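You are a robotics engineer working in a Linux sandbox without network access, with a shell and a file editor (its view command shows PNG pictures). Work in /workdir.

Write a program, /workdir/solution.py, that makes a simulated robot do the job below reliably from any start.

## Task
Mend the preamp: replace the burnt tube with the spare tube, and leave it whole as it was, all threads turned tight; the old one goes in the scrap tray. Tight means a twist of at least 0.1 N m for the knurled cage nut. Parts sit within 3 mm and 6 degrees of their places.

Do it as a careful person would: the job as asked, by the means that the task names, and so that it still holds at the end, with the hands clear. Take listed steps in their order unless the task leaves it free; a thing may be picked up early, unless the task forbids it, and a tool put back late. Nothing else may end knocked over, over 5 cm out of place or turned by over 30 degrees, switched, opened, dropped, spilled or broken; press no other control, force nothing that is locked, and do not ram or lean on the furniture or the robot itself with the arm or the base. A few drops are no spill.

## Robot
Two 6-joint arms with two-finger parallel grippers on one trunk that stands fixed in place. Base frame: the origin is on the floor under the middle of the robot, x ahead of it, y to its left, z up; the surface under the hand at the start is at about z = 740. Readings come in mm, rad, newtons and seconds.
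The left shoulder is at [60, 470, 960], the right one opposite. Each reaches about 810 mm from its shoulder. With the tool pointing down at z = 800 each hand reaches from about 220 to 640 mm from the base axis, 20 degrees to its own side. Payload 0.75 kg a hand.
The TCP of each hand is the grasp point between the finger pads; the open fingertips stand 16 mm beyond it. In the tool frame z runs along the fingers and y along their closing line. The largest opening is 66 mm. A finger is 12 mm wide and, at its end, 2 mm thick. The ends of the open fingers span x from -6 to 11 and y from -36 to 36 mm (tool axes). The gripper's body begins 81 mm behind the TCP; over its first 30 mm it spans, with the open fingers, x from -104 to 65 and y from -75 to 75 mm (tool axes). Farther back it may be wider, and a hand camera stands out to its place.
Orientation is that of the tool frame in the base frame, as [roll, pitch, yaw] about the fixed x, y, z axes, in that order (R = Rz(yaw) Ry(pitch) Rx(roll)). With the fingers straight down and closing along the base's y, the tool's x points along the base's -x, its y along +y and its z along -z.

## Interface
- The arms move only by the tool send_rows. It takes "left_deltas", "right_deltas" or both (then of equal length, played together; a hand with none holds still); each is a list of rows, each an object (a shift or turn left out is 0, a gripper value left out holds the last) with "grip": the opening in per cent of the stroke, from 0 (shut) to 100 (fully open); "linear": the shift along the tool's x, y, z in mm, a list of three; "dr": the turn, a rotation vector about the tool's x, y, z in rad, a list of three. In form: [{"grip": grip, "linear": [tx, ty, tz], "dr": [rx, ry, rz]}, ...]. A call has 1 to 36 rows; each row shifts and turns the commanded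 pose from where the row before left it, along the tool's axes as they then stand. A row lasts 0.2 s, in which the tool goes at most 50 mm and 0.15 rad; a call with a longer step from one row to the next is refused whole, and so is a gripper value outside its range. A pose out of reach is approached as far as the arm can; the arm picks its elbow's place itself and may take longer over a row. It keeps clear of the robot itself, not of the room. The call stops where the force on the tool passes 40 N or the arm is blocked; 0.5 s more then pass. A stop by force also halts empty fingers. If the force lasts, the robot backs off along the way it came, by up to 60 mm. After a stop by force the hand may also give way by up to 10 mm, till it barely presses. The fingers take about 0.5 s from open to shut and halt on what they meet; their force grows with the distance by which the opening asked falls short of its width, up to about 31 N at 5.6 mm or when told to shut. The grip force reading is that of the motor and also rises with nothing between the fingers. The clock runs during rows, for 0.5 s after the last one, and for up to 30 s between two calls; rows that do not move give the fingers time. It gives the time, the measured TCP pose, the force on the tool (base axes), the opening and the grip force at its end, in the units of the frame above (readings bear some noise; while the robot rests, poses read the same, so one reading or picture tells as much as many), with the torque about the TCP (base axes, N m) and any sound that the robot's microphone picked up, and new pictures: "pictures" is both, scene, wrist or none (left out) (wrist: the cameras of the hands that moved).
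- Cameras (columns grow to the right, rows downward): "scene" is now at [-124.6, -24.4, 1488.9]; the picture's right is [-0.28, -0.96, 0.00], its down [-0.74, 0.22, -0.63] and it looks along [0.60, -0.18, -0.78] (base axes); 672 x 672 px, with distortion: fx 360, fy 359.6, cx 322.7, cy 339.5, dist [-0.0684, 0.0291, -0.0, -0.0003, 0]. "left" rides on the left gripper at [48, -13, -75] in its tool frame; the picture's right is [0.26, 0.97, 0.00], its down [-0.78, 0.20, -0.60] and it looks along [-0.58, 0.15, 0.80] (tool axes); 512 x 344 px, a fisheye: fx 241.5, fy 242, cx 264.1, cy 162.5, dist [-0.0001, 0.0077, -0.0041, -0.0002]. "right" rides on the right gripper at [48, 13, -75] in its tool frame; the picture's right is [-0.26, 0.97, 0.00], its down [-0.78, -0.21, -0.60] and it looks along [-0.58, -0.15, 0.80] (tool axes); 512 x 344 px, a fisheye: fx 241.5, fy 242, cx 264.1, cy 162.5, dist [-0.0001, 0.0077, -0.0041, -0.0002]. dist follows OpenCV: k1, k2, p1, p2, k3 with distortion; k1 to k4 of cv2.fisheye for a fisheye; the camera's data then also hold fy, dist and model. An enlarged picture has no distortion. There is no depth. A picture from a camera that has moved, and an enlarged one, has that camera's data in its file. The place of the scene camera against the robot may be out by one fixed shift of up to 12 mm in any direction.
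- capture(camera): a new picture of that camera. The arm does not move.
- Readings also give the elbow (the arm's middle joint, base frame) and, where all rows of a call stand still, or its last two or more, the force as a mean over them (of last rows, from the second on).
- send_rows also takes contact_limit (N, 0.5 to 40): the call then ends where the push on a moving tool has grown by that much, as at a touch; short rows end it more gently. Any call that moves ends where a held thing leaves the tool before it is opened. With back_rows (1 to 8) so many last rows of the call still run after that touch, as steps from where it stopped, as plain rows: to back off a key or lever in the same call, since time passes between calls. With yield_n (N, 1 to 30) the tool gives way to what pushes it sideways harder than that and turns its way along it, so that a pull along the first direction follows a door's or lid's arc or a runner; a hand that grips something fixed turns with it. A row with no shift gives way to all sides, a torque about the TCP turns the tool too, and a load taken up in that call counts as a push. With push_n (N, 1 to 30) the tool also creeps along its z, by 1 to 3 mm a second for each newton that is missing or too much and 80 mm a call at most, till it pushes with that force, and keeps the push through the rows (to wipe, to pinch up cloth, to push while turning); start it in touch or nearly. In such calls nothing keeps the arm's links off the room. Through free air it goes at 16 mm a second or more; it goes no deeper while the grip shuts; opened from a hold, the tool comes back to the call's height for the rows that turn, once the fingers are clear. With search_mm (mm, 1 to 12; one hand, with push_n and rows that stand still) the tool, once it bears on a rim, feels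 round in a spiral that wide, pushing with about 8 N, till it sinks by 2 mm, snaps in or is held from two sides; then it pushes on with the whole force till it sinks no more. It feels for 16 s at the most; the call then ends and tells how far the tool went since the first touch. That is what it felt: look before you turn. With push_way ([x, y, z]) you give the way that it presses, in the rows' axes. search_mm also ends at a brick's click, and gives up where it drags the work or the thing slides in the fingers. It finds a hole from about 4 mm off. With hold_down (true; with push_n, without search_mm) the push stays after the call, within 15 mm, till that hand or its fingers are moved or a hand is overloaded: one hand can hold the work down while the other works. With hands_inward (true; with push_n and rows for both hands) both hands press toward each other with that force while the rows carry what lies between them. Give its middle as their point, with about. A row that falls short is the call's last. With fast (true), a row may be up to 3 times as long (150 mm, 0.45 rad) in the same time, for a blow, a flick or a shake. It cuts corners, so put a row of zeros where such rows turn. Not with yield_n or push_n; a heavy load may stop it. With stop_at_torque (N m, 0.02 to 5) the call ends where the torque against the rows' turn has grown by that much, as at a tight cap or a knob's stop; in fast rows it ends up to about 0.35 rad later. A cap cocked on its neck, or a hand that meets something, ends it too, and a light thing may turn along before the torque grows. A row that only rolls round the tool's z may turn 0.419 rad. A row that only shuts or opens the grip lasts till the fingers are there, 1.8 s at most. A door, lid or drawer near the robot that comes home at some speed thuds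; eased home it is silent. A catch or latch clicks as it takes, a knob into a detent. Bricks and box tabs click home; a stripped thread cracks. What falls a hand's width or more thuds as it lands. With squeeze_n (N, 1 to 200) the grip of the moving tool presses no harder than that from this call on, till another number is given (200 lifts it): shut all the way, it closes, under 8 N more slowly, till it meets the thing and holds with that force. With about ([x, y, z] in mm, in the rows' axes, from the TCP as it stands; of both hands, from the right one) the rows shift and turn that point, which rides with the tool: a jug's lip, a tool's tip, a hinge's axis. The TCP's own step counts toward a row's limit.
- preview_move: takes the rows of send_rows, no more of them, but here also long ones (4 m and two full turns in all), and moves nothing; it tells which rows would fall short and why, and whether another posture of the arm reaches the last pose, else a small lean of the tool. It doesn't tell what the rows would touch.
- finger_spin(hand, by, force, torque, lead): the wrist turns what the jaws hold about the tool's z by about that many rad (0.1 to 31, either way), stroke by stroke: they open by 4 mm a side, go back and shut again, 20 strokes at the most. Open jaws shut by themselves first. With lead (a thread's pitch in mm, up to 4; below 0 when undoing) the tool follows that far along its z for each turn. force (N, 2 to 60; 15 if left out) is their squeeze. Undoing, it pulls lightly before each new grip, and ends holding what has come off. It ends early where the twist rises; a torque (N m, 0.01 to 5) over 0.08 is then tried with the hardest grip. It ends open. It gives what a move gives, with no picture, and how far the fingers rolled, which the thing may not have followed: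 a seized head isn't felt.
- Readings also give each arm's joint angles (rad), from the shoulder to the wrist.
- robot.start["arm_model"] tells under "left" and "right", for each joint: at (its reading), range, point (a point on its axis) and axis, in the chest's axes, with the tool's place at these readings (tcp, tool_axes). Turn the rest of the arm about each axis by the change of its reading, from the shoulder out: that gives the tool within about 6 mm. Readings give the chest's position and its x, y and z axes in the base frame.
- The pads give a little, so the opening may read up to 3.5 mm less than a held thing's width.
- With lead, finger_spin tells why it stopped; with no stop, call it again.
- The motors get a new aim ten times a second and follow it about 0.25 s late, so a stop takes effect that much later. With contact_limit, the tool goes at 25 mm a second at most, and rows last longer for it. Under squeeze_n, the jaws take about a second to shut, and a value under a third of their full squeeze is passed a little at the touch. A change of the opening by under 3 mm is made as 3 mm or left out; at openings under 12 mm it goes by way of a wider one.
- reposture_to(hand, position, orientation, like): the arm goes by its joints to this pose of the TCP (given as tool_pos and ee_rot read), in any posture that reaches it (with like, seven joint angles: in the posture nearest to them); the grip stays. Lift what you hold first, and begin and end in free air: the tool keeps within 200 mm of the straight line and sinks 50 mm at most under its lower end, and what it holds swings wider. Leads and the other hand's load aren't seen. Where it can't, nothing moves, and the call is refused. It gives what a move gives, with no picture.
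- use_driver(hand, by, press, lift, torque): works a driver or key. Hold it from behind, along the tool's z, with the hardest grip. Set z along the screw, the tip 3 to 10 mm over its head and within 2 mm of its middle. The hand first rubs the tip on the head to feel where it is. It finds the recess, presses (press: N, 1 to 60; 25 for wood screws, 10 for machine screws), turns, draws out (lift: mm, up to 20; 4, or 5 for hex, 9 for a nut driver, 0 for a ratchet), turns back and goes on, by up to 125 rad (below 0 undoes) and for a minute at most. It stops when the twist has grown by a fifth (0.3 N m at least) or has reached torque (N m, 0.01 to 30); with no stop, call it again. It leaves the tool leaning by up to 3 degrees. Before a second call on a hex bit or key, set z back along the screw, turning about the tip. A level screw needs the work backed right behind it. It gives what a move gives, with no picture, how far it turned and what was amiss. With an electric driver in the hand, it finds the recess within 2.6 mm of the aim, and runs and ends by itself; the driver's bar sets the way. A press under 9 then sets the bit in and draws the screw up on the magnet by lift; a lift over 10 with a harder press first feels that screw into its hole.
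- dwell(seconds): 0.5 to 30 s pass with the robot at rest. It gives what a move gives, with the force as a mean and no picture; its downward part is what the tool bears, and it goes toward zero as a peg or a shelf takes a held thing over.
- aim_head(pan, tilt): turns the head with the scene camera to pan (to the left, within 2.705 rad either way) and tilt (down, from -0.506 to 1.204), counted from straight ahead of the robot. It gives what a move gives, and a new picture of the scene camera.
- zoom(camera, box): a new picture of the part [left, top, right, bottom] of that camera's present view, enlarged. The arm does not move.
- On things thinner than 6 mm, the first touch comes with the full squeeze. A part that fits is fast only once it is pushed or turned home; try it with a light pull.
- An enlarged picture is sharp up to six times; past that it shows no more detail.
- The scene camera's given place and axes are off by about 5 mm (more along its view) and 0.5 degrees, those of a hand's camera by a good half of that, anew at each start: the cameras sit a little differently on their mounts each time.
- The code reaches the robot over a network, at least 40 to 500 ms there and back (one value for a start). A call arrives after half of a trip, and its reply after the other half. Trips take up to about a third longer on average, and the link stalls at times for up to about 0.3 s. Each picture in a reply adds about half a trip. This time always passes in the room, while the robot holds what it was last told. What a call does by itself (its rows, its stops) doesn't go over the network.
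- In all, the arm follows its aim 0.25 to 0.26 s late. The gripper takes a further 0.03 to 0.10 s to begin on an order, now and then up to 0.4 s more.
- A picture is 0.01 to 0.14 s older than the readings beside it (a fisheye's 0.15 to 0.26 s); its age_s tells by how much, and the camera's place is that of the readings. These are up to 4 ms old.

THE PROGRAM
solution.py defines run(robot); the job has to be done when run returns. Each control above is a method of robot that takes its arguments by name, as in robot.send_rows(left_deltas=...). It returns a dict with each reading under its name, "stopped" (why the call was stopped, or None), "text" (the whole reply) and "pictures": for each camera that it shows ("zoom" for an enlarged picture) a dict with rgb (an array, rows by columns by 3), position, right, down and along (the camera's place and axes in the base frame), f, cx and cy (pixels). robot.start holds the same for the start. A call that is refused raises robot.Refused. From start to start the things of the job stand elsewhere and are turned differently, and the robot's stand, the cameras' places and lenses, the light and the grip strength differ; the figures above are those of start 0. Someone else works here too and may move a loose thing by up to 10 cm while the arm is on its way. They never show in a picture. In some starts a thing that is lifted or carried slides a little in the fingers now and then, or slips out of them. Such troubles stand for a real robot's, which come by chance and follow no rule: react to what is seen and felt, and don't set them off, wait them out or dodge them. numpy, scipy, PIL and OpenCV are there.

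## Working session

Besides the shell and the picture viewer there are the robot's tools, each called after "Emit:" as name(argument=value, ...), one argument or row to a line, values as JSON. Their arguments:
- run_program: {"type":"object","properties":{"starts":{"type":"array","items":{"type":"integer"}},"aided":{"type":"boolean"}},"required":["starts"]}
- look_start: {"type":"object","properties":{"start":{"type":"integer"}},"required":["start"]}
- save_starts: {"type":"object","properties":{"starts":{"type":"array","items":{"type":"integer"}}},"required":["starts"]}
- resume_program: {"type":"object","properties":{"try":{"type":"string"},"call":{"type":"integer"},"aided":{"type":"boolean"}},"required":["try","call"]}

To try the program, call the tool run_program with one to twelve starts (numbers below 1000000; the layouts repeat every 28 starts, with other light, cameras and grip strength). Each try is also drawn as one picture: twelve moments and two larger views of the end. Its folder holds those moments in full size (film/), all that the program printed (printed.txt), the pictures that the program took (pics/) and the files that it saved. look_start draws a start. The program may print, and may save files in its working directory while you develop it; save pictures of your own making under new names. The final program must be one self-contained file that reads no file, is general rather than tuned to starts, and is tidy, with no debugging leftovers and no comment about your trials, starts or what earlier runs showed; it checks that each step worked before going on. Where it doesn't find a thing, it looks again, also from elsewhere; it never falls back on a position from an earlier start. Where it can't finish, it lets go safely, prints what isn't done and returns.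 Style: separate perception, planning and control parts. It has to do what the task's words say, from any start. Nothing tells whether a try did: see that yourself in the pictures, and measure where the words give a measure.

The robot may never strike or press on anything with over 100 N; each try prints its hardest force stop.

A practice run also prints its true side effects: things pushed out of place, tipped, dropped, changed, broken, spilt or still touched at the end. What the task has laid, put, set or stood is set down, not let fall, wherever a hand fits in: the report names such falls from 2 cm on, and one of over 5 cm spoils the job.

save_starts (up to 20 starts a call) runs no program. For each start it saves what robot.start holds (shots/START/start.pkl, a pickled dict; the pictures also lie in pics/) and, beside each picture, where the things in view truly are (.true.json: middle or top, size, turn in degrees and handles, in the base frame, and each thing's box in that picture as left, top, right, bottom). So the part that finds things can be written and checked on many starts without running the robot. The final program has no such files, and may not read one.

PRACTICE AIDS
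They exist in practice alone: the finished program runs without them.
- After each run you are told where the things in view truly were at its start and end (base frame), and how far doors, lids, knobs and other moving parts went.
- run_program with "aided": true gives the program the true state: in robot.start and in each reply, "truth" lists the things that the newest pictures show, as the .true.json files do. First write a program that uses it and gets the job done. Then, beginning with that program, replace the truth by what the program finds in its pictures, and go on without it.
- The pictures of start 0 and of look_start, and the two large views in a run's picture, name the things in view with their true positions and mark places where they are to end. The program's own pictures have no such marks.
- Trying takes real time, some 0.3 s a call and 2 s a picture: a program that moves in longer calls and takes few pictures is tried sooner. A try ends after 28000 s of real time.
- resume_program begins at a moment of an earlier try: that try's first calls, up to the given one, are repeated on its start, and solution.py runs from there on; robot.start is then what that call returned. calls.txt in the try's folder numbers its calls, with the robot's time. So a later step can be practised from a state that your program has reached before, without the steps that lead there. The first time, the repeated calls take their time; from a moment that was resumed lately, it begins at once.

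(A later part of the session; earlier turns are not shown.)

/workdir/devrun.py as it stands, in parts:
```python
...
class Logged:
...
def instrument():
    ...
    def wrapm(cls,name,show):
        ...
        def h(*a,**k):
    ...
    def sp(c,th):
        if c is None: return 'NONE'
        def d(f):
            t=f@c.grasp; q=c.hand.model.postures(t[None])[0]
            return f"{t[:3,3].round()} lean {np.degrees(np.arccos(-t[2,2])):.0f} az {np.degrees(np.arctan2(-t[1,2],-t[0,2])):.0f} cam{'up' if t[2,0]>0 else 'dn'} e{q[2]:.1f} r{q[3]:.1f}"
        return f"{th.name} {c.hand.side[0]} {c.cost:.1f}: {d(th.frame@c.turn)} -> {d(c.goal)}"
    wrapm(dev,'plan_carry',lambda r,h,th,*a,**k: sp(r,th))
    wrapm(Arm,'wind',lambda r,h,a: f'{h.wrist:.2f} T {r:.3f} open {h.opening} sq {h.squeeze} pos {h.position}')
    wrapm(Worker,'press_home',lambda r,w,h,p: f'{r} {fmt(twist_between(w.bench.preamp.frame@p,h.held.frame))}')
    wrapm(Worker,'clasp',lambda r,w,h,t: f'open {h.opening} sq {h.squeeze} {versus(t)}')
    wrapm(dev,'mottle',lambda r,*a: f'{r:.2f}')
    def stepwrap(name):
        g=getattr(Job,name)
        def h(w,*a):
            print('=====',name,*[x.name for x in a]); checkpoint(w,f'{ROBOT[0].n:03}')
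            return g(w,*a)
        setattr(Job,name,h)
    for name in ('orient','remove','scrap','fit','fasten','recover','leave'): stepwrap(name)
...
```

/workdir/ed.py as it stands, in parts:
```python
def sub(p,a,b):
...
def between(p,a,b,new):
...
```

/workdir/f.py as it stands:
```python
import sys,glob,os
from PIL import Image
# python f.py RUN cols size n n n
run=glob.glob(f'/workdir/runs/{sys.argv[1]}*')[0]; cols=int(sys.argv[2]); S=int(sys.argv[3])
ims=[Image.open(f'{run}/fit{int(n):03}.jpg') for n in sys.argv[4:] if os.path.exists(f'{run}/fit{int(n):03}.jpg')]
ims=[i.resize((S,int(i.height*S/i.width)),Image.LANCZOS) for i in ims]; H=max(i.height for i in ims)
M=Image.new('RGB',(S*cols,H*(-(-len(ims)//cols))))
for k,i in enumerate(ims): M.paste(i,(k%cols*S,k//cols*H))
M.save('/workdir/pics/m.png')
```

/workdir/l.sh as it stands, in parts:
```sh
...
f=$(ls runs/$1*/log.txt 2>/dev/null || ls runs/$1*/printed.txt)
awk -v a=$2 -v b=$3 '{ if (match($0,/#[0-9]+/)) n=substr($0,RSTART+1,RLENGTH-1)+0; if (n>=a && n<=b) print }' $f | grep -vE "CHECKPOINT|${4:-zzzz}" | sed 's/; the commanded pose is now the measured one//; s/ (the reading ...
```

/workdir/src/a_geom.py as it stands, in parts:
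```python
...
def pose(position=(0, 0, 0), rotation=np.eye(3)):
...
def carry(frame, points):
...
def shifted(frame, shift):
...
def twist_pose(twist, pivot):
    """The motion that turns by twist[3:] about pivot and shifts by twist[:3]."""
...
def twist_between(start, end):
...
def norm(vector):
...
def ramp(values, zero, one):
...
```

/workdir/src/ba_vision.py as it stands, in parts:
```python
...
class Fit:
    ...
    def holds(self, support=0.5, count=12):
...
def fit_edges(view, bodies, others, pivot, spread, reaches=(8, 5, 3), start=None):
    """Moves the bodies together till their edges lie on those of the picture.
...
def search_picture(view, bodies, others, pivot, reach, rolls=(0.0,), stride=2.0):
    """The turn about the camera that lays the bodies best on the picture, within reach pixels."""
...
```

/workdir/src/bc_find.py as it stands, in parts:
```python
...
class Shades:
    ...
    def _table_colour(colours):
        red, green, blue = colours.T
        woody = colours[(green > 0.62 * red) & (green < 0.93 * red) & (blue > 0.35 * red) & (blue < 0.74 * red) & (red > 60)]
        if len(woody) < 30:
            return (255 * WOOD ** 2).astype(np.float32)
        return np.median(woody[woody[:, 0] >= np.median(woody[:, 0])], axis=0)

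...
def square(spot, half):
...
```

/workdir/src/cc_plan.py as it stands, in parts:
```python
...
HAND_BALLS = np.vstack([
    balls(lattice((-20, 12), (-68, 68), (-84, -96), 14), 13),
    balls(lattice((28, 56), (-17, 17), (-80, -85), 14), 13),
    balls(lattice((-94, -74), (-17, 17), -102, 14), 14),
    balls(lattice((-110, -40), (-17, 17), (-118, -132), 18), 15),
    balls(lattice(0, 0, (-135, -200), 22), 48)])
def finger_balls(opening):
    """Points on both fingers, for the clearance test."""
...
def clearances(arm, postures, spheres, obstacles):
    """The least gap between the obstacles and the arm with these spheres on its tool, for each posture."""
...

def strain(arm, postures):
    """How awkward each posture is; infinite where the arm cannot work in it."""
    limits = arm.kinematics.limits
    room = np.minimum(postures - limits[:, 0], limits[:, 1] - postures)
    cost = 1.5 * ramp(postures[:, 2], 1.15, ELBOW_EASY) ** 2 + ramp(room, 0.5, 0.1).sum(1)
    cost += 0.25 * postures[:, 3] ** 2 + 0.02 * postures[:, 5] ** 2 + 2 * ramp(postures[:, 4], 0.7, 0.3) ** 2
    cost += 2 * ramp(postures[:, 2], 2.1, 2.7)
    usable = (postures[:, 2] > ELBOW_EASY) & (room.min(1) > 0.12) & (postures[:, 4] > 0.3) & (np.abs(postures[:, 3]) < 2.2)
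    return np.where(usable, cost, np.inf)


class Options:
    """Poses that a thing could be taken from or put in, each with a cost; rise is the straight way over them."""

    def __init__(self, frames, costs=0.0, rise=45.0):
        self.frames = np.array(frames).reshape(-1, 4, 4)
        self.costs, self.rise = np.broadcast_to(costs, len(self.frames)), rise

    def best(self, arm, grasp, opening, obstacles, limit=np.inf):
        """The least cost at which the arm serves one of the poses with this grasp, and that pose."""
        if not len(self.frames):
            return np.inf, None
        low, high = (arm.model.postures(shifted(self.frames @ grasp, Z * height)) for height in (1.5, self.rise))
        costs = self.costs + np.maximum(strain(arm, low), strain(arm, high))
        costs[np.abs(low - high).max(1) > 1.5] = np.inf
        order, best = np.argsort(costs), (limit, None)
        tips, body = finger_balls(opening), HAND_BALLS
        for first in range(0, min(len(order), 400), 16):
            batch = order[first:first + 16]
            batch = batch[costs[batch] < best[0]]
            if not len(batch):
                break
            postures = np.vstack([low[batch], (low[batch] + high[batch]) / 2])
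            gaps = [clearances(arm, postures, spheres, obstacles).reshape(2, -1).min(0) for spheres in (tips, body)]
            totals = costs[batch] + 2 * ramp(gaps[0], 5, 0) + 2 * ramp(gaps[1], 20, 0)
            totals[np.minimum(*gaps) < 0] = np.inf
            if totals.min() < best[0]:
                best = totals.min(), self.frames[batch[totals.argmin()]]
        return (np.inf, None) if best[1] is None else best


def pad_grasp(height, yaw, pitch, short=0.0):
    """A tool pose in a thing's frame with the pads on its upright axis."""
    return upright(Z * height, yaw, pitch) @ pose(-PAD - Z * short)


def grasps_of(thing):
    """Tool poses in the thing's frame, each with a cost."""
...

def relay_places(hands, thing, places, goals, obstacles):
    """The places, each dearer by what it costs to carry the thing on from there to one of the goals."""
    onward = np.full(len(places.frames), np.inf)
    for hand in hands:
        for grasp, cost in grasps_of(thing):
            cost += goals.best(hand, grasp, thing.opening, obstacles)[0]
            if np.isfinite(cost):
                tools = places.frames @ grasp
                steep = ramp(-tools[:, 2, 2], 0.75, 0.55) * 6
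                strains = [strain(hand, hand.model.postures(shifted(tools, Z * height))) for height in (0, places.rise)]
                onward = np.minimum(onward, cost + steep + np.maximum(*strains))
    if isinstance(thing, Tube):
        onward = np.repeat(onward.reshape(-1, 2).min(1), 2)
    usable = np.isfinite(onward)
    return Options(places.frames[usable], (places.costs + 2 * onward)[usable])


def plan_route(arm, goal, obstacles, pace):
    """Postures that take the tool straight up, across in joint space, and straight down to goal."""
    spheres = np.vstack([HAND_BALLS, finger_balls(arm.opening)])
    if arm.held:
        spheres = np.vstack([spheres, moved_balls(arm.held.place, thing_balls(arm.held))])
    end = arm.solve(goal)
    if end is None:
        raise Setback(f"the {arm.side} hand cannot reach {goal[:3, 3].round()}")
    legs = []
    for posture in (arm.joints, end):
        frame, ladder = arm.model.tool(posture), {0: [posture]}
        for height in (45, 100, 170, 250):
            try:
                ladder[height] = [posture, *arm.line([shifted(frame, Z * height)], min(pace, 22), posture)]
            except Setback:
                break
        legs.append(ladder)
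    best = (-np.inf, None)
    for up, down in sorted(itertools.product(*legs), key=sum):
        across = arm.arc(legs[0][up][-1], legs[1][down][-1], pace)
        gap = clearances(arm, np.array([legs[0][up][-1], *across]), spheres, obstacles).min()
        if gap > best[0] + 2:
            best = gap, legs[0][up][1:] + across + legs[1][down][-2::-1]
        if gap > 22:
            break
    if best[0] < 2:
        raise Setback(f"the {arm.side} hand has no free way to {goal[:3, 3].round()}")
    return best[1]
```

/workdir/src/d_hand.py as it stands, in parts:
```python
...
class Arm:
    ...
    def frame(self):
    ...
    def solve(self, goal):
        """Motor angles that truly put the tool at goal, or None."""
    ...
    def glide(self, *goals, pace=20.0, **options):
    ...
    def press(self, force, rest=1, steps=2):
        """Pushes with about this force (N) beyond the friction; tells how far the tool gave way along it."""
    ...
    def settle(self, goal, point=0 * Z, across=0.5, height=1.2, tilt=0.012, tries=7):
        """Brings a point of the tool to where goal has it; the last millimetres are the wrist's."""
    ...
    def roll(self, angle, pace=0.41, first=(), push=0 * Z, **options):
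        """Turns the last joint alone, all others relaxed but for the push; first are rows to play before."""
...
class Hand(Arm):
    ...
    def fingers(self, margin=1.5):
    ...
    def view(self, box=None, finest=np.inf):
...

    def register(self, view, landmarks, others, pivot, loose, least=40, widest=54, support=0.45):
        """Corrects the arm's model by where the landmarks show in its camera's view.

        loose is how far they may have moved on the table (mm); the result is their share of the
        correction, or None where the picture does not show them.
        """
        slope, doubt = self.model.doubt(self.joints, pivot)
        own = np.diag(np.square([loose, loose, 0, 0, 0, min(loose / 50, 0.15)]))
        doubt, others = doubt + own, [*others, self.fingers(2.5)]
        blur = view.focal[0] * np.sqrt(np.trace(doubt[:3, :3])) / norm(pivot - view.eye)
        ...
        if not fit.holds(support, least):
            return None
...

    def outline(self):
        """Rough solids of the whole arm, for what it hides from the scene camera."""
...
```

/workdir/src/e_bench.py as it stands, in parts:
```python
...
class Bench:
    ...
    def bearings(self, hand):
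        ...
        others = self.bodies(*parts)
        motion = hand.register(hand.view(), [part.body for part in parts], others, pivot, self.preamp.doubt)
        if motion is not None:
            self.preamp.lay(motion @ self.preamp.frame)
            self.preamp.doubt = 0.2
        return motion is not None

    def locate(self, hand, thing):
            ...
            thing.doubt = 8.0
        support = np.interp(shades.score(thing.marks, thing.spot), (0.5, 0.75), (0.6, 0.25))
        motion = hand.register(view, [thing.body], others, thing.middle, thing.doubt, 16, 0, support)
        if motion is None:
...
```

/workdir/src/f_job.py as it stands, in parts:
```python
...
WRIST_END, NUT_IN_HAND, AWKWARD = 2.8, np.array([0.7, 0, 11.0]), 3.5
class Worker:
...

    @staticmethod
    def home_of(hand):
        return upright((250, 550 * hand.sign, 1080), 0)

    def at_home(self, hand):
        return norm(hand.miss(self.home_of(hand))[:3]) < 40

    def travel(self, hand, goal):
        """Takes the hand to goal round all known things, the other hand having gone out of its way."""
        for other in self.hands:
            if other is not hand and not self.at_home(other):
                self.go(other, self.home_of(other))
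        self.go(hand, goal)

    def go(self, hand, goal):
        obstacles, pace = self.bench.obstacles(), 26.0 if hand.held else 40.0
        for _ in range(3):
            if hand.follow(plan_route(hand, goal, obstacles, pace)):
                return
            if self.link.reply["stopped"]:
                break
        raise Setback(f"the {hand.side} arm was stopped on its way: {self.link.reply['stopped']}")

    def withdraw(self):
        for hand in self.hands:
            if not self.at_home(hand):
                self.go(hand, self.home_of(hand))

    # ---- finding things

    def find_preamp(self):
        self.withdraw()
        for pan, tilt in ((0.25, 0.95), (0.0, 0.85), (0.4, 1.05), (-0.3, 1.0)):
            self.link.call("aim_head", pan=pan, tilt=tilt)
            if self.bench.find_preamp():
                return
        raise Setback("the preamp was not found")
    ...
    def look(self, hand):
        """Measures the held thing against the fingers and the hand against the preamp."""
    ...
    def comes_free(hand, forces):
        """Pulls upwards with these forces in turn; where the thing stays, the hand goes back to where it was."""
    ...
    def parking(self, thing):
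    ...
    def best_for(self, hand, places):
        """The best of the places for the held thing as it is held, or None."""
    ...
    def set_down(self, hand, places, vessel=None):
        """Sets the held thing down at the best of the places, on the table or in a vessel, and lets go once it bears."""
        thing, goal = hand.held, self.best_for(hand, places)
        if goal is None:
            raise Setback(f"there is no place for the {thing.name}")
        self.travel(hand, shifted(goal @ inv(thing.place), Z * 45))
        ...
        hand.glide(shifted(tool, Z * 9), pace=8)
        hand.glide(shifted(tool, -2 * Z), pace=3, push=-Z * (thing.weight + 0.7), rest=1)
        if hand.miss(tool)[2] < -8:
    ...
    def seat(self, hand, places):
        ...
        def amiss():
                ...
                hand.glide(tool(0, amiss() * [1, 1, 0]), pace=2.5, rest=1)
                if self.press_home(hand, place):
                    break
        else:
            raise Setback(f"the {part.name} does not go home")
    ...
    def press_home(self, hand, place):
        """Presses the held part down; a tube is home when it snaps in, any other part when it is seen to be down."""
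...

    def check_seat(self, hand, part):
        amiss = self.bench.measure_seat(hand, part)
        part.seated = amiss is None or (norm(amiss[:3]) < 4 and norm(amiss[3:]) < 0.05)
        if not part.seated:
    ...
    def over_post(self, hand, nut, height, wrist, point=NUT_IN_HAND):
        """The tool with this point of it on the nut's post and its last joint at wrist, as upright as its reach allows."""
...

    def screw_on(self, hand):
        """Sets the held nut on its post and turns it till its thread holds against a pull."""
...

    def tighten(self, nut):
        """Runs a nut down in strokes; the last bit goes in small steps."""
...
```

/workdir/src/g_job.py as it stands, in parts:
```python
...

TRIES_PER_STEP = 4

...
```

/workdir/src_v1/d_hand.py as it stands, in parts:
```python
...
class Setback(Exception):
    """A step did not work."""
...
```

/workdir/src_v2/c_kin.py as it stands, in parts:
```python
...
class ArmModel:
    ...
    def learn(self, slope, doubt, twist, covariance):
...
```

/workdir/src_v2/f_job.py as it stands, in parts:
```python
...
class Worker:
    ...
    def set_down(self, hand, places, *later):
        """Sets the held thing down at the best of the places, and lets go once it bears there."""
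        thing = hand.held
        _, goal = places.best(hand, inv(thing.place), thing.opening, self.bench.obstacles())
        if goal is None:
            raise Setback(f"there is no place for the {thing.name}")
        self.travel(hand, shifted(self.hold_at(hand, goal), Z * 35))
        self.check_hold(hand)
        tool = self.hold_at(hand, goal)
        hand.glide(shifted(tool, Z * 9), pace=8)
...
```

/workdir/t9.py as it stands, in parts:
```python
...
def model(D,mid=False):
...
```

```bash
cd /workdir && c(){ grep -v CHECKPOINT | sed 's/; the commanded pose is now the measured one//; s/ (the readings are from after the stop)//; s/  */ /g' | cut -c1-${1:-170}; }; a=$(grep -n "===== fit spare" runs/035_start11/log.txt | head -1 | cut -d: -f1); b=$(grep -n "===== fit clamp" runs/035_start11/log.txt | head -1 | cut -d: -f1); sed -n "$a,${b}p" runs/035_start11/log.txt | grep -E "====|Setb|plan_|search|measure_seat|press|heard|clasp|measure_seat" | c 190
```

```text
===== fit spare tube
 #252 t403 plan_carry NONE
 #252 t403 plan_carry spare tube l 7.3: [259. 74. 761.] lean 3 az -29 camdn e1.7 r0.0 -> [587. 378. 761.] lean 2 az 120 camdn e1.2 r0.0
 #262 t430 clasp open 25.0 sq 25.9 [spare tube: est-true [-0.3 1. -0.4] tilt 92.5/92 yaw -27.3/57.0 true [252.0, 81.0, 754.0]]
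 #272 t449 plan_carry NONE
Setback while trying to fit the spare tube: no hand can carry the spare tube.
===== recover
===== fit spare tube
 #280 t456 search spare tube True [spare tube: est-true [ 4.8 -2.3 -0.4] tilt 92.5/92 yaw 120.1/-154.0 true [586.0, 380.0, 754.0]]
 #280 t456 plan_carry spare tube l 8.5: [585. 390. 760.] lean 46 az 101 camdn e1.3 r0.9 -> [350. 6. 848.] lean 50 az 179 camup e1.5 r-1.1
 #280 t456 plan_carry spare tube l 7.6: [585. 385. 761.] lean 13 az 120 camdn e1.3 r0.2 -> [583. 659. 761.] lean 13 az -120 camdn e1.2 r-0.2
 #291 t478 clasp open 24.6 sq 25.5 [spare tube: est-true [ 1.1 -0.3 -0.4] tilt 92.5/92 yaw 118.9/-154.0 true [588.0, 380.0, 754.0]]
 #301 t494 plan_carry spare tube l 3.4: [581. 656. 761.] lean 43 az -120 camdn e1.6 r-1.2 -> [350. 6. 848.] lean 50 az 179 camup e1.5 r-1.1
 #313 t508 clasp open 24.6 sq 25.6 [spare tube: est-true [ 2. -3.9 -1.4] tilt 92.5/92 yaw -119.9/-34.0 true [587.0, 678.0, 755.0]]
 #329 t532 press [-0. -0. -4.] -> 0.1 open 24.6 F [-0.2 -5.9 14.6]
 #330 send_rows: None ['heard: snap']
 #330 t534 press [-0. -0. -8.] -> 0.9 open 24.6 F [-1. -5.6 20.8]
 #331 t535 press_home True [-0.1 -0.9 1. ] [ 0.2 0.3 -0.6]
 fit#335 measure_seat n=39 s=0.86 [ 1. -0.7 -3.9] [ 0.8 -0.1 -0. ]
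 #335 t538 measure_seat [ 1. -0.7 -3.9] [ 0.8 -0.1 -0. ] [spare tube: est-true [-0.9 0.3 0.5] tilt 0.0/0 yaw 178.9/151.0 true [356.0, 10.0, 830.0]]
Setback while trying to fit the spare tube: the spare tube does not sit in its place.
===== recover
===== fit spare tube
 #341 t548 plan_carry spare tube l 0.0: [359. 3. 849.] lean 9 az 122 camdn e1.2 r-0.0 -> [359. 4. 853.] lean 10 az 119 camdn e1.2 r-0.0
 #353 t566 clasp open 25.0 sq 25.9 [spare tube: est-true [ 0.5 0.2 -3.4] tilt 0.8/0 yaw 179.1/151.0 true [356.0, 10.0, 830.0]]
 #354 send_rows: None ['heard: pop']
 #371 t595 press [-0. -0. -4.] -> 1.6 open 25.0 F [ 2.4 -7.7 7.3]
 #372 t596 press [-0. -0. -8.] -> 1.0 open 25.0 F [-5.6 8.5 13. ]
 #373 t598 press [ -0. -0. -11.] -> -0.0 open 25.0 F [-6.1 8.6 18.1]
 #374 t599 press [ -0. -0. -14.] -> 0.0 open 25.0 F [-8.4 10.3 23.8]
 #375 t600 press_home False [-2.2 3. 0.1] [ 0.3 0.4 -0. ]
 #388 t625 press [-0. -0. -4.] -> 4.1 open 25.0 F [-8.2 10.9 2.3]
 #389 t626 press [-0. -0. -8.] -> 0.9 open 25.0 F [-7.4 11.7 12. ]
 #390 send_rows: None ['heard: snap']
 #390 t627 press [ -0. -0. -11.] -> 1.0 open 25.0 F [ 6.9 -10.1 25.6]
 #391 t628 press_home True [-0.4 0.8 -1.8] [ 0.8 0.3 -0.5]
 fit#395 measure_seat n=49 s=0.67 [-0.8 0.4 0. ] [ 0.3 -0.3 -0. ]
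 #395 t632 measure_seat [-0.8 0.4 0. ] [ 0.3 -0.3 -0. ] [spare tube: est-true [ 1.6 -1.9 0.5] tilt 0.0/0 yaw -62.1/149.0 true [354.0, 13.0, 830.0]]
===== fit clamp bar
```

```bash
cd /workdir && for d in runs/034_* runs/035_*; do f=$(ls $d/log.txt 2>/dev/null || ls $d/printed.txt); echo -n "${d#runs/}: "; awk '/===== fit (spare|clamp|cage)/{printf " |%s ", $3} /===== fasten/{printf " |nut "} /feel_in open/{printf "f"} /press_home True/{printf "Y"} /press_home False/{printf "n"} /Setback/{printf "S"} / roll 5\.[0-9]+ -> 2.* open 1[89]/{if(nut)printf "r"} /===== fasten/{nut=1} END{print ""}' $f; done
```

```text
034_start10:  |spare Y |clamp Y |cage fY |nut  |nut 
034_start11: SSSS
034_start12:  |spare Y |clamp fnfY |cage Y |nut  |nut r
034_start13: SSSS
034_start28:  |spare Y |clamp fY |cage Y |nut  |nut 
034_start29:  |spare fY |clamp Y |cage fnfY |nut  |nut r
034_start30:  |spare Y |clamp Y |cage fY |nut  |nut 
034_start31: SSSS
034_start33:  |spare S |spare S |spare Y |clamp fY |cage Y |nut  |nut 
034_start34:  |spare Y |clamp Y |cage Y |nut S |nut r |nut 
034_start8:  |spare Y |clamp fnffY |cage fY |nut  |nut rS |nut 
034_start9:  |spare Y |clamp fY |cage Y |nut  |nut 
035_start0:  |spare Y |clamp Y |cage Y |nut  |nut 
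035_start11:  |spare S |spare YS |spare fnfY |clamp Y |cage Y |nut  |nut 
035_start2:  |spare Y |clamp Y |cage fY |nut  |nut rrrrS |nut rrrrrS |nut S |nut S
035_start35:  |spare Y |clamp Y |cage Y |nut  |nut 
035_start37:  |spare Y |clamp fY |cage Y |nut  |nut 
035_start38:  |spare Y |clamp Y |cage fY |nut r |nut 
035_start39: S |spare Y |clamp fY |cage Y |nut S |nut r |nut 
035_start40:  |spare Y |clamp S |clamp fY |cage fY |nut  |nut S |nut 
035_start41:  |spare Y |clamp fY |cage Y |nut  |nut r
035_start8:  |spare Y |clamp fnnfnfnS |clamp fnfnY |cage fnfY |nut  |nut 
```

```bash
cd /workdir && c(){ grep -v CHECKPOINT | sed 's/; the commanded pose is now the measured one//; s/ (the readings are from after the stop)//; s/  */ /g' | cut -c1-${1:-170}; }; for d in 035_start39 035_start40; do grep -B5 -A12 "Setback" runs/$d/log.txt | grep -vE "fit#|wide n" | c 200; echo; done
```

```text
 #183 t349 glide True miss [ 0.4 -1.4 1.3] [-0. 0.1 -0. ] F [ 2.2 -4.5 6.1]
 #184 t350 settle [ 0.2 -0.4 -0.2] [ 0.5 0.2 -0.3]
 #185 t351 clasp open 13.6 sq 25.9 [cage: est-true [-0.5 0.3 0.2] tilt 0.0/0 yaw -1.2/-90.0 true [357.0, 10.0, 841.0]]
 #186 send_rows: stopped in row 7 (left hand): the held thing left the tool []
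Setback while trying to take the cage off: the cage has slipped out of the fingers.
===== recover
 #188 t361 go left [ 250. 550. 1080.] miss [-0.2 -0.3 -2. ] [0.1 1. 0.4] q [-0.38 -0.48 1.96 -0.01 1.69 -0.37]
 #192 t364 find_preamp True [351.68 9.74 740. ] yaw -0.95 offset [-4.46 -0.81 0. ] fix [-5.3 10.4 -2.8] [-0.8 -0.4 0. ]
 #193 t364 find_on_seat cage True [cage: est-true [-0.4 0.1 -0.3] tilt 0.0/0 yaw -1.0/-90.0 true [357.0, 11.0, 841.0]]
===== remove cage
 #194 t364 plan_carry cage l 1.9: [352. 15. 891.] lean 20 az 89 camup e1.4 r0.2 -> [616. 495. 840.] lean 20 az 150 camup e1.3 r0.3
 #196 t375 go left [352. 15. 946.] miss [-0.4 1.1 -0.8] [ 0.1 -0.2 0.3] q [0.91 0.51 1.26 0.23 1.14 2.39]
--
 #407 t745 locate True [left nut: est-true [ 3.5 -0.8 0. ] tilt 0.0/0 yaw -29.9/-140.0 true [412.0, 314.0, 746.0]]
 #408 t748 glide True miss [ 0. 0.2 -0.3] [-0.1 -0. -0.3] F [-13.5 4.9 8.3]
 #408 t748 settle [ 0. 0.2 -0.3] [-0.1 -0. -0.3]
 #409 t750 clasp open 18.3 sq 26.2 [left nut: est-true [ 3.5 -1.8 -1. ] tilt 0.0/0 yaw -29.9/-139.0 true [412.0, 315.0, 747.0]]
 #410 send_rows: stopped in row 7 (left hand): the held thing left the tool []
Setback while trying to screw the left nut tight: the left nut has slipped out of the fingers.
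===== recover
 #412 t757 go left [ 250. 550. 1080.] miss [ 1.2 -0.6 -0.2] [-0. 0.2 0.3] q [-0.38 -0.47 1.96 -0.02 1.7 -0.37]
 #416 t760 find_preamp True [351.95 9.71 740. ] yaw -1.22 offset [-4.46 -0.81 0. ] fix [-5.6 6. -2.5] [-0.5 -0.4 0. ]
===== fasten left nut
 #418 t760 search left nut True [left nut: est-true [ 4.4 -0.2 0. ] tilt 0.0/0 yaw -0.0/-137.0 true [415.0, 320.0, 746.0]]
 #418 t760 plan_carry left nut l 0.6: [415. 319. 756.] lean 0 az -180 camdn e1.9 r-0.0 -> [290. 195. 756.] lean 0 az -180 camdn e2.0 r-0.0
 #420 t769 go left [415. 319. 811.] miss [ 2. 0.1 -0.1] [ 0.3 -0.2 -0.2] q [ 0.4 0.4 1.91 -0.01 0.87 -0.11]

 #316 t581 locate True [clamp bar: est-true [-0.7 -1.3 0.5] tilt 0.0/0 yaw 0.3/-89.0 true [321.0, -48.0, 744.0]]
 #317 t584 glide True miss [-0.1 0.8 -0.8] [0.1 0.1 0.1] F [-4.9 11.5 5.7]
 #317 t584 settle [-0.1 0.8 -0.8] [0.1 0.1 0.1]
 #318 t585 clasp open 23.0 sq 32.9 [clamp bar: est-true [-0.7 -0.3 -0.5] tilt 0.0/0 yaw 0.3/-89.0 true [321.0, -49.0, 745.0]]
 #319 send_rows: stopped in row 6 (left hand): the held thing left the tool []
Setback while trying to fit the clamp bar: the clamp bar has slipped out of the fingers.
===== recover
 #321 t596 go left [ 250. 550. 1080.] miss [ 1.6 -0.4 -1.3] [ 0.1 0.4 -0.4] q [-0.36 -0.53 1.99 -0.08 1.66 -0.36]
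 #325 t598 find_preamp True [457.42 163.93 740. ] yaw -0.11 offset [1.19 4.22 0. ] fix [-4.2 -0.8 6.2] [ 0.1 -0.3 -0. ]
===== fit clamp bar
 #327 t598 search clamp bar True [clamp bar: est-true [0.3 0.3 0.5] tilt 0.0/0 yaw 0.3/-90.0 true [325.0, -46.0, 744.0]]
 #327 t598 plan_carry clamp bar l 0.6: [326. -36. 756.] lean 20 az 90 camup e1.3 r0.2 -> [457. 169. 879.] lean 20 az 90 camup e1.5 r0.3
 #329 t610 go left [326. -36. 811.] miss [-0.1 -1.4 1.5] [-0.1 -0.4 0. ] q [1.07 0.77 1.28 0.16 0.79 2.48]
--
 #524 t929 locate True [right nut: est-true [-0.6 -0. 0. ] tilt 0.0/0 yaw -60.1/-169.0 true [321.0, 131.0, 746.0]]
 #525 t931 glide True miss [-1.1 0.2 -0.3] [-0.2 -0.1 -0.1] F [ 1.5 -3.7 4.6]
 #527 t932 locate False [right nut: est-true [-0.6 -0. 0. ] tilt 0.0/0 yaw -60.1/-169.0 true [321.0, 131.0, 746.0]]
Setback while trying to screw the right nut tight: the right nut is not where it was.
===== recover
 #528 t938 go left [ 250. 550. 1080.] miss [-1. -0.9 -2. ] [-0. 0.5 0.1] q [-0.35 -0.52 1.98 -0.08 1.65 -0.37]
 #532 t940 find_preamp True [457.08 164. 740. ] yaw 0.10 offset [1.19 4.22 0. ] fix [-7. 2.7 4.2] [-0.2 -0.5 0. ]
===== fasten right nut
 #534 t940 search right nut True [right nut: est-true [-1.4 -0.1 0. ] tilt 0.0/0 yaw 0.0/-169.0 true [321.0, 131.0, 746.0]]
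 #534 t940 plan_carry right nut l 0.6: [321. 135. 756.] lean 0 az -180 camdn e1.8 r-0.1 -> [320. 224. 756.] lean 0 az -180 camdn e2.1 r-0.1
 #536 t949 go left [321. 135. 811.] miss [0.5 0.1 0.1] [ 0.1 -0.3 -0.2] q [ 0.96 0.49 1.75 -0.08 0.88 -0.1 ]
```

```bash
cd /workdir && cat runs/035_*/log.txt | grep -E "fit#.* (register|measure_seat|fitted|find_on_seat|find_preamp)" | awk '{n=substr($3,3)+0; s=substr($4,3)+0; k=$2; if (k=="register") k=k (n>0?"":""); h[k,int(s*20)]++; ks[k]=1} END{for(k in ks){printf "%-14s",k; for(i=4;i<=19;i++) printf " %.2f:%d",i/20,h[k,i]; print ""}}'; grep -A1 -E "register n=[0-9]+ s=0\.[0-5]" runs/035_*/log.txt | grep -vE "^--" | paste - - | grep -v locate | sed 's/runs.035_//g; s/.log.txt//g; s/  */ /g' | cut -c1-150; grep -E "#52[3-7]" runs/035_start40/log.txt | grep fit# | cut -c1-100; python f.py 035_start40 2 400 524 527
```

```text
register       0.20:0 0.25:0 0.30:2 0.35:3 0.40:11 0.45:13 0.50:20 0.55:25 0.60:26 0.65:80 0.70:161 0.75:209 0.80:143 0.85:34 0.90:5 0.95:1
measure_seat   0.20:0 0.25:0 0.30:0 0.35:0 0.40:0 0.45:0 0.50:0 0.55:2 0.60:1 0.65:4 0.70:4 0.75:17 0.80:7 0.85:10 0.90:4 0.95:1
find_on_seat   0.20:0 0.25:0 0.30:0 0.35:0 0.40:0 0.45:0 0.50:0 0.55:0 0.60:0 0.65:0 0.70:0 0.75:1 0.80:0 0.85:0 0.90:0 0.95:0
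find_preamp    0.20:0 0.25:0 0.30:0 0.35:0 0.40:1 0.45:0 0.50:0 0.55:0 0.60:2 0.65:4 0.70:8 0.75:5 0.80:0 0.85:0 0.90:0 0.95:0
fitted         0.20:0 0.25:1 0.30:1 0.35:8 0.40:11 0.45:12 0.50:12 0.55:22 0.60:21 0.65:18 0.70:38 0.75:49 0.80:43 0.85:31 0.90:36 0.95:11
start0: fit#391 register n=90 s=0.59 [-0.3 -0.7 0.1] [-0. 0.1 -0.1]	start0- #391 t596 press_home True [-0.6 0.4 1.1] [-0.1 0.2 0.3]
start0: fit#474 register n=185 s=0.59 [-0.5 1.3 0.6] [-0. 0.3 -0.3]	start0- #477 t733 settle [ 0.2 -0.4 0.3] [ 0.5 0.3 -0.1]
start2: fit#371 register n=112 s=0.52 [-0.8 -1.1 0.2] [-0.1 0. -0.1]	start2- #373 t550 settle [-0.1 -0.2 1.1] [0.2 0.1 0.1]
start2: fit#382 register n=112 s=0.53 [-0.5 -0.1 0.4] [ 0. 0.1 -0.1]	start2- #382 t564 press_home True [ 0.7 0. -0. ] [-0.4 -0.1 -0.1]
start2: fit#575 register n=307 s=0.47 [ 5.2 -3.5 -2.2] [-0. -0.2 -0.3]	start2- #582 t853 settle [0.4 0.9 3. ] [ 0.8 -0.6 0. ]
start2: fit#591 register n=350 s=0.48 [ 5.6 -0.9 -1.8] [-0. -0.3 -0.3]	start2- #598 t876 settle [ 0.6 -0.6 3. ] [ 0.4 -0.7 -0.3]
start2: fit#607 register n=318 s=0.45 [ 6.4 1.9 -1.5] [-0.1 -0.3 -0.5]	start2-Setback while trying to screw the right nut tight: the preamp is not whe
start35: fit#336 register n=112 s=0.49 [-0.8 -0.9 0.4] [-0.1 0. -0.2]	start35- #339 t516 settle [-0.4 0.1 -0.1] [-0.1 0.3 0. ]
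start35: fit#347 register n=126 s=0.56 [-0.4 0.4 0.2] [ 0. 0.1 -0.1]	start35- #347 t523 press_home True [-0.3 -0.2 -0.6] [-0. 0.4 0.6]
start39: fit#382 register n=105 s=0.49 [ 0.1 0.1 -0. ] [ 0. 0. -0.1]	start39- #387 t717 settle [ 0.5 -1.4 1.7] [-0.2 0.2 0. ]
start39: fit#395 register n=103 s=0.56 [-0.5 -0.2 0.1] [0. 0.1 0.2]	start39- #395 t726 press_home True [-0.5 0.9 -0.3] [-0. 0.4 -0.1]
start39: fit#617 register n=225 s=0.58 [-0.4 0.1 0.4] [ 0.1 0.1 -0.1]	start39- #618 t1139 settle [0.7 0.4 0.9] [ 0.4 -0.3 -0.1]
start40: fit#127 register n=323 s=0.54 [-1.2 -0.6 0.4] [-0. 0.1 -0.1]	start40- #129 t236 settle [-0.4 0.2 -0.1] [0.5 0.5 0.2]
start40: fit#134 register n=332 s=0.54 [-0.1 0.3 0.4] [ 0. 0. -0.1]	start40- #135 t249 settle [-0. -0.5 0.2] [0.5 1.1 0.1]
start40: fit#140 register n=335 s=0.53 [-0.6 -0.1 0. ] [-0. 0.1 0.2]	start40- #145 t266 settle [ 0.5 -0. -0.6] [0.1 0. 0. ]
start40: fit#150 register n=339 s=0.59 [0.6 0. 0.5] [-0. -0. -0.3]	start40- #156 t285 settle [ 0.4 -0.3 -1.2] [ 0.1 0.4 -0.1]
start40: fit#161 register n=349 s=0.58 [0.3 0.3 0.4] [ 0.1 -0.1 -0.1]	start40- #162 t298 settle [-0.5 0.1 -0.3] [0.5 0.6 0.3]
start40: fit#167 register n=349 s=0.56 [ 0.1 -0.1 0.4] [ 0. -0. -0.]	start40- #167 t308 settle [-0.3 0. -0.7] [ 0.4 0.7 -0.4]
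start40: fit#384 register n=123 s=0.58 [0.1 0.1 0.5] [ 0. -0.1 0.1]	start40- #386 t695 settle [ 0.1 -0.4 -0.7] [-0.2 -0.1 0.1]
start41: fit#411 register n=91 s=0.56 [-0.2 -0.5 0.3] [-0. -0.1 -0. ]	start41- #413 t757 settle [ 0.4 -0.3 -0.5] [ 0. -0.1 0.3]
start8: fit#240 register n=219 s=0.58 [-3.2 1.6 -1.1] [-0.4 0.2 0.4]	start8- #241 t486 glide True miss [0.3 1. 4.6] [ 0.4 -0.6 -0. ] F [-2.5 -4.5 4.4]
start8: fit#243 register n=243 s=0.59 [-0.4 -0.2 -0.1] [-0.1 0. 0.1]	start8- #244 t490 glide True miss [-0.4 0.2 0.9] [ 0.1 0. -0.3] F [2.1 3.4 5.4]
start8: fit#489 register n=99 s=0.56 [ 0.2 -0.1 0.2] [ 0. -0.1 0.1]	start8- #492 t921 settle [-0.2 -0.4 0.9] [-0.2 0.2 -0.3]
   fit#524 lay_by_picture n=93 s=0.55 [0.1 1.3 0.6] [0.7 0.4 0. ]
   fit#524 lay_by_picture n=94 s=0.54 [ 2.1 -0.7  0.6] [ 0.7  0.4 -0. ]
   fit#524 register n=92 s=0.54 [ 0.1 -0.1  0.4] [0.1 0.  0. ]
   fit#527 register n=95 s=0.50 [-0.4  0.   0.1] [0. 0. 0.]
```

View /workdir/pics/m.png

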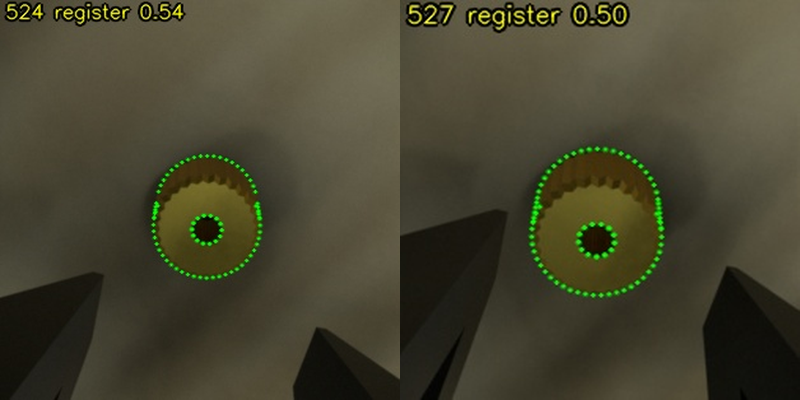

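```bash
cd /workdir && cp -r src src_v3 && cat ed.py && cat > e1.py <<'EOF'
from ed import *
# table colour in deep shadow
sub('src/bc_find.py','''        if len(woody) < 30:
            return (255 * WOOD ** 2).astype(np.float32)
''','''        if len(woody) < 30:
            woody = colours if len(colours) else (255 * WOOD[None] ** 2).astype(np.float32)
''')
# register: a second, wider try where the first is weak
between('src/d_hand.py','    def register(self','    def outline(self','''    def register(self, view, landmarks, others, pivot, slacks, least=40, widest=54, support=0.45):
        """Corrects the arm's model by where the landmarks show in its camera's view.

        slacks are how far they may have moved on the table (mm), tried in turn till they fit well. The
        result is their share of the correction, or None where the picture does not show them.
        """
        slope, arm_doubt = self.model.doubt(self.joints, pivot)
        others, best = [*others, self.fingers(2.5)], None
        for slack in slacks:
            own = np.diag(np.square([slack, slack, 0, 0, 0, min(slack / 50, 0.15)]))
            doubt = arm_doubt + own
            blur = view.focal[0] * np.sqrt(np.trace(doubt[:3, :3])) / norm(pivot - view.eye)
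            rolls = (-0.07, -0.035, 0, 0.035, 0.07) if doubt[5, 5] > 0.02 ** 2 else (0,)
            start = search_picture(view, landmarks, others, pivot, min(widest, 3 * blur), rolls) if min(widest, blur) > 5 else None
            fit = fit_edges(view, landmarks, others, pivot, doubt, (12, 8, 5, 3), start=start)
            if best is None or fit.merit > 1.12 * best[0].merit:
                best = fit, own, doubt
            if fit.holds(0.6, least):
                break
        fit, own, doubt = best
        if not fit.holds(support, least):
            return None
        self.model.learn(slope, doubt, -fit.twist, fit.covariance)
        view.frame = self.frame @ self.mount
        return twist_pose(own @ np.linalg.solve(doubt, fit.twist), pivot)

''')
sub('src/e_bench.py','others, pivot, self.preamp.doubt)\n        if motion is not None:\n            self.preamp.lay(motion @ self.preamp.frame)\n            self.preamp.doubt','others, pivot, (self.preamp.doubt, 10))\n        if motion is not None:\n            self.preamp.lay(motion @ self.preamp.frame)\n            self.preamp.doubt')
sub('src/e_bench.py','pivot, self.preamp.doubt)','pivot, [self.preamp.doubt])')
sub('src/e_bench.py','thing.middle, thing.doubt, 16, 0, support)','thing.middle, [thing.doubt], 16, 0, support)')
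sub('src/e_bench.py','(0.5, 0.75), (0.6, 0.25))','(0.5, 0.75), (0.6 if thing.doubt > 2 else 0.45, 0.25))')
# seat check one-sided
sub('src/f_job.py','(norm(amiss[:3]) < 4 and norm(amiss[3:]) < 0.05)','(max(norm(amiss[:2]), amiss[2]) < 4 and norm(amiss[3:]) < 0.05)')
# swing
sub('src/f_job.py','''                if self.press_home(hand, place):
                    break
        else:''','''                if self.press_home(hand, place) or self.swing_in(hand, place) and self.press_home(hand, place):
                    break
        else:''')
sub('src/f_job.py','''    def check_seat(self''','''    def swing_in(self, hand, place):
        """Where only one end of the held part is on its post, swings the other end across its own; tells whether it was so."""
        part, seat = hand.held, self.bench.preamp.frame @ place
        holes = [(0, side * POST_Y, part.lead) for side in (-1, 1)]
        low, high = sorted(carry(part.frame, holes), key=lambda hole: hole[2])
        if isinstance(part, Tube) or high[2] - low[2] < 0.6 * part.entry:
            return False
        start, askew = hand.frame, twist_between(seat, part.frame)[5]
        hand.glide(*(twist_pose(np.r_[0, 0, -sink, 0, 0, swing - askew], low) @ start
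                     for sink, swing in ((1, 0), (2, -0.025), (3, 0.025), (4, 0))), pace=1.2, push=-2 * Z)
        hand.glide(shifted(hand.frame, Z * (seat[2, 3] - part.frame[2, 3])), pace=2.5, rest=1)
        return True

    def check_seat(self''')
# set down with fingertips beyond the thing
sub('src/f_job.py','''        thing, goal = hand.held, self.best_for(hand, places)
        if goal is None:
            raise''','''        thing = hand.held
        for lift in (0, 5, 11):
            goal = self.best_for(hand, Options(shifted(places.frames, Z * lift), places.costs))
            if goal is not None:
                break
        else:
            raise''')
sub('src/f_job.py','hand.glide(shifted(tool, -2 * Z), pace=3','hand.glide(shifted(tool, -Z * (2 + lift / 2)), pace=3')
# screw_on
between('src/f_job.py','    def screw_on(self','    def tighten(self','''    @staticmethod
    def held_true(nut):
        """Tells whether a held nut can be turned about its own axis, with the fingertips clear of the cage."""
        foot = nut.place[:3, 3]
        return 13.0 < foot[2] < 21 and abs(foot[0] - NUT_IN_HAND[0]) < 2.8 and -nut.place[2, 2] > np.cos(0.14)

    def screw_on(self, hand):
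        """Sets the held nut on its post and turns it till its thread holds against a pull."""
        nut = hand.held

        def tool(foot):
            return self.over_post(hand, nut, foot, WRIST_END, carry(nut.place, 0 * Z))

        self.travel(hand, tool(POST_TOP + 28))
        self.look(hand)
        for push in (5, 6.5, 8, 8):
            hand.glide(tool(POST_TOP + 6), pace=7)
            self.look(hand)
            if not self.held_true(nut):
                break
            hand.settle(tool(POST_TOP + 3), carry(nut.place, 0 * Z), across=0.4, height=1.5, tilt=0.02)
            hand.glide(tool(NUT_FOOT + THREAD - 2), pace=2, rest=1)
            start = hand.position
            if hand.press(-push * Z) < 3.5:
                for _ in range(3):
                    if hand.wrist > 1 - WRIST_END and norm((hand.position - start)[:2]) < 5:
                        hand.roll(-WRIST_END - hand.wrist, pace=0.25, push=-push * Z, stop_at_torque=0.2)
            if not self.comes_free(hand, (3, 4.5)):
                hand.held, nut.bearer, nut.place = None, self.bench.preamp, shifted(nut.seat, Z * (THREAD - 0.9))
                return
            hand.roll(WRIST_END - hand.wrist)
            self.bench.preamp.doubt = 2.0
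        self.set_down(hand, self.parking(nut))
        raise Setback(f"the thread of the {nut.name} does not take")

''')
# relay: onward carry with obstacles
between('src/cc_plan.py','class Options:','def pad_grasp','''class Options:
    """Poses that a thing could be taken from or put in, each with a cost; rise is the straight way over them."""

    def __init__(self, frames, costs=0.0, rise=45.0):
        self.frames = np.array(frames).reshape(-1, 4, 4)
        self.costs, self.rise = np.broadcast_to(costs, len(self.frames)), rise

    def strains(self, arm, grasp):
        """The arm's postures at the poses and over them with this grasp, and how awkward each pair is."""
        low, high = (arm.model.postures(shifted(self.frames @ grasp, Z * height)) for height in (1.5, self.rise))
        return low, high, np.where(np.abs(low - high).max(1) > 1.5, np.inf, np.maximum(strain(arm, low), strain(arm, high)))

    def best(self, arm, grasp, opening, obstacles, limit=np.inf):
        """The least cost at which the arm serves one of the poses with this grasp, and that pose."""
        if not len(self.frames):
            return np.inf, None
        low, high, costs = self.strains(arm, grasp)
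        costs = costs + self.costs
        order, best = np.argsort(costs), (limit, None)
        for first in range(0, min(len(order), 400), 16):
            batch = order[first:first + 16]
            batch = batch[costs[batch] < best[0]]
            if not len(batch):
                break
            totals = costs[batch] + crowding(arm, low[batch], high[batch], opening, obstacles)
            if totals.min() < best[0]:
                best = totals.min(), self.frames[batch[totals.argmin()]]
        return (np.inf, None) if best[1] is None else best


''')
sub('src/cc_plan.py','''def strain(arm, postures):''','''def crowding(arm, low, high, opening, obstacles):
    """How near the open hand comes to things between each pair of postures; infinite where it would touch."""
    postures = np.vstack([low, (low + high) / 2])
    tips, body = (clearances(arm, postures, spheres, obstacles).reshape(2, -1).min(0)
                  for spheres in (finger_balls(opening), HAND_BALLS))
    return np.where(np.minimum(tips, body) < 0, np.inf, 2 * ramp(tips, 5, 0) + 2 * ramp(body, 20, 0))


def strain(arm, postures):''')
between('src/cc_plan.py','def relay_places','def plan_route','''def relay_places(hands, thing, places, goals, obstacles):
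    """The places, each dearer by what it costs to carry the thing on from there to one of the goals."""
    onward = np.full(len(places.frames), np.inf)
    for hand, (grasp, cost) in itertools.product(hands, grasps_of(thing)):
        cost += goals.best(hand, grasp, thing.opening, obstacles)[0]
        if np.isfinite(cost):
            low, high, costs = places.strains(hand, grasp)
            costs += cost + 6 * ramp(-(places.frames @ grasp)[:, 2, 2], 0.75, 0.55)
            chosen = np.argsort(places.costs + 2 * costs)[:60]
            chosen = chosen[costs[chosen] < onward[chosen]]
            if len(chosen):
                costs[chosen] += crowding(hand, low[chosen], high[chosen], thing.opening, obstacles)
                onward[chosen] = np.minimum(onward[chosen], costs[chosen])
    if isinstance(thing, Tube):
        onward = np.repeat(onward.reshape(-1, 2).min(1), 2)
    usable = np.isfinite(onward)
    return Options(places.frames[usable], (places.costs + 2 * onward)[usable])


''')
sub('src/g_job.py','TRIES_PER_STEP = 4','TRIES_PER_STEP = 6')
sub('devrun.py','np.arccos(-t[2,2])','np.arccos(min(1,-t[2,2]))')
sub('devrun.py',"    wrapm(Worker,'clasp'","    wrapm(Worker,'swing_in',lambda r,w,h,p: f'{r} {h.position}')\n    wrapm(Worker,'clasp'")
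EOF
python e1.py; ls runs/035_start11/ck_*; cat t13.py; cat dev.py
```

```text
def sub(p,a,b):
    p='/workdir/'+p; s=open(p).read(); assert a in s,(p,a); assert s.count(a)==1,(p,a,s.count(a)); open(p,'w').write(s.replace(a,b))
def between(p,a,b,new):
    p='/workdir/'+p; s=open(p).read(); i=s.index(a); j=s.index(b,i) if b else len(s); open(p,'w').write(s[:i]+new+s[j:])
runs/035_start11/ck_002.pkl
runs/035_start11/ck_043.pkl
runs/035_start11/ck_108.pkl
runs/035_start11/ck_176.pkl
runs/035_start11/ck_197.pkl
runs/035_start11/ck_221.pkl
runs/035_start11/ck_250.pkl
runs/035_start11/ck_272.pkl
runs/035_start11/ck_277.pkl
runs/035_start11/ck_335.pkl
runs/035_start11/ck_340.pkl
runs/035_start11/ck_395.pkl
runs/035_start11/ck_436.pkl
runs/035_start11/ck_474.pkl
runs/035_start11/ck_581.pkl
runs/035_start11/ck_691.pkl
from dev import *
def lo(p):
    v,bodies,others,pivot,spread=pickle.load(open(p,'rb'))
    v.tones=cv2.GaussianBlur(np.sqrt(v.rgb.astype(np.float32)/255),(0,0),0.7); return v,bodies,others,pivot,spread
if __name__=='__main__':
  for p in sys.argv[1:]:
    v,bodies,others,pivot,doubt=lo(p)
    blur=v.focal[0]*np.sqrt(np.trace(doubt[:3,:3]))/norm(pivot-v.eye)
    print(p,'blur',blur,np.sqrt(np.diag(doubt))*[1,1,1,57,57,57])
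    for name,start,re in (('none',None,(8,5,3)),('none10',None,(10,8,5,3)),('none14',None,(14,10,8,5,3)),('search',search_edges(v,bodies,others,pivot,max(8,3*blur)),(10,8,5,3)),('search',search_edges(v,bodies,others,pivot,max(14,3*blur)),(6,4,3))):
        f=fit_edges(v,bodies,others,pivot,doubt,re,start=start); print('  ',name,f.count,round(f.support,2),f.twist[:3],np.degrees(f.twist[3:]), 'chi',round(float(np.sqrt(f.twist@np.linalg.solve(doubt,f.twist))),1))
import copy, glob, json, pickle, os, sys
for f in sorted(glob.glob('/workdir/src/*.py')):
    exec(compile(open(f).read(), f, 'exec'))
np.set_printoptions(precision=2,suppress=True,linewidth=170)
def load(png):
    d=json.load(open(png[:-4]+'.json')); d['rgb']=cv2.imread(png)[:,:,::-1].copy(); return View(d)
def overlay(view,bodies,others=(),scale=2,backdrop=None,img=None,col=(0,255,0)):
    im=cv2.resize(view.rgb,None,fx=scale,fy=scale,interpolation=cv2.INTER_CUBIC) if img is None else img
    p=visible_edges(view,bodies,others)[0]
    for u in view.project(p):
        cv2.circle(im,tuple(np.round(((u+.5)*scale-.5)*16).astype(int)),14,col,-1,cv2.LINE_AA,4)
    return im
def save(im,name='m'): cv2.imwrite(f'/workdir/pics/{name}.png',im[:,:,::-1])
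def grid(ims,cols):
    h=max(i.shape[0] for i in ims);w=max(i.shape[1] for i in ims);rows=-(-len(ims)//cols)
    M=np.zeros((h*rows,w*cols,3),np.uint8)
    for k,i in enumerate(ims): M[k//cols*h:k//cols*h+i.shape[0],k%cols*w:k%cols*w+i.shape[1]]=i
    return M
def label(im,t):
    cv2.putText(im,t,(4,14),cv2.FONT_HERSHEY_SIMPLEX,.5,(0,0,0),3,cv2.LINE_AA);cv2.putText(im,t,(4,14),cv2.FONT_HERSHEY_SIMPLEX,.5,(255,255,0),1,cv2.LINE_AA); return im
```

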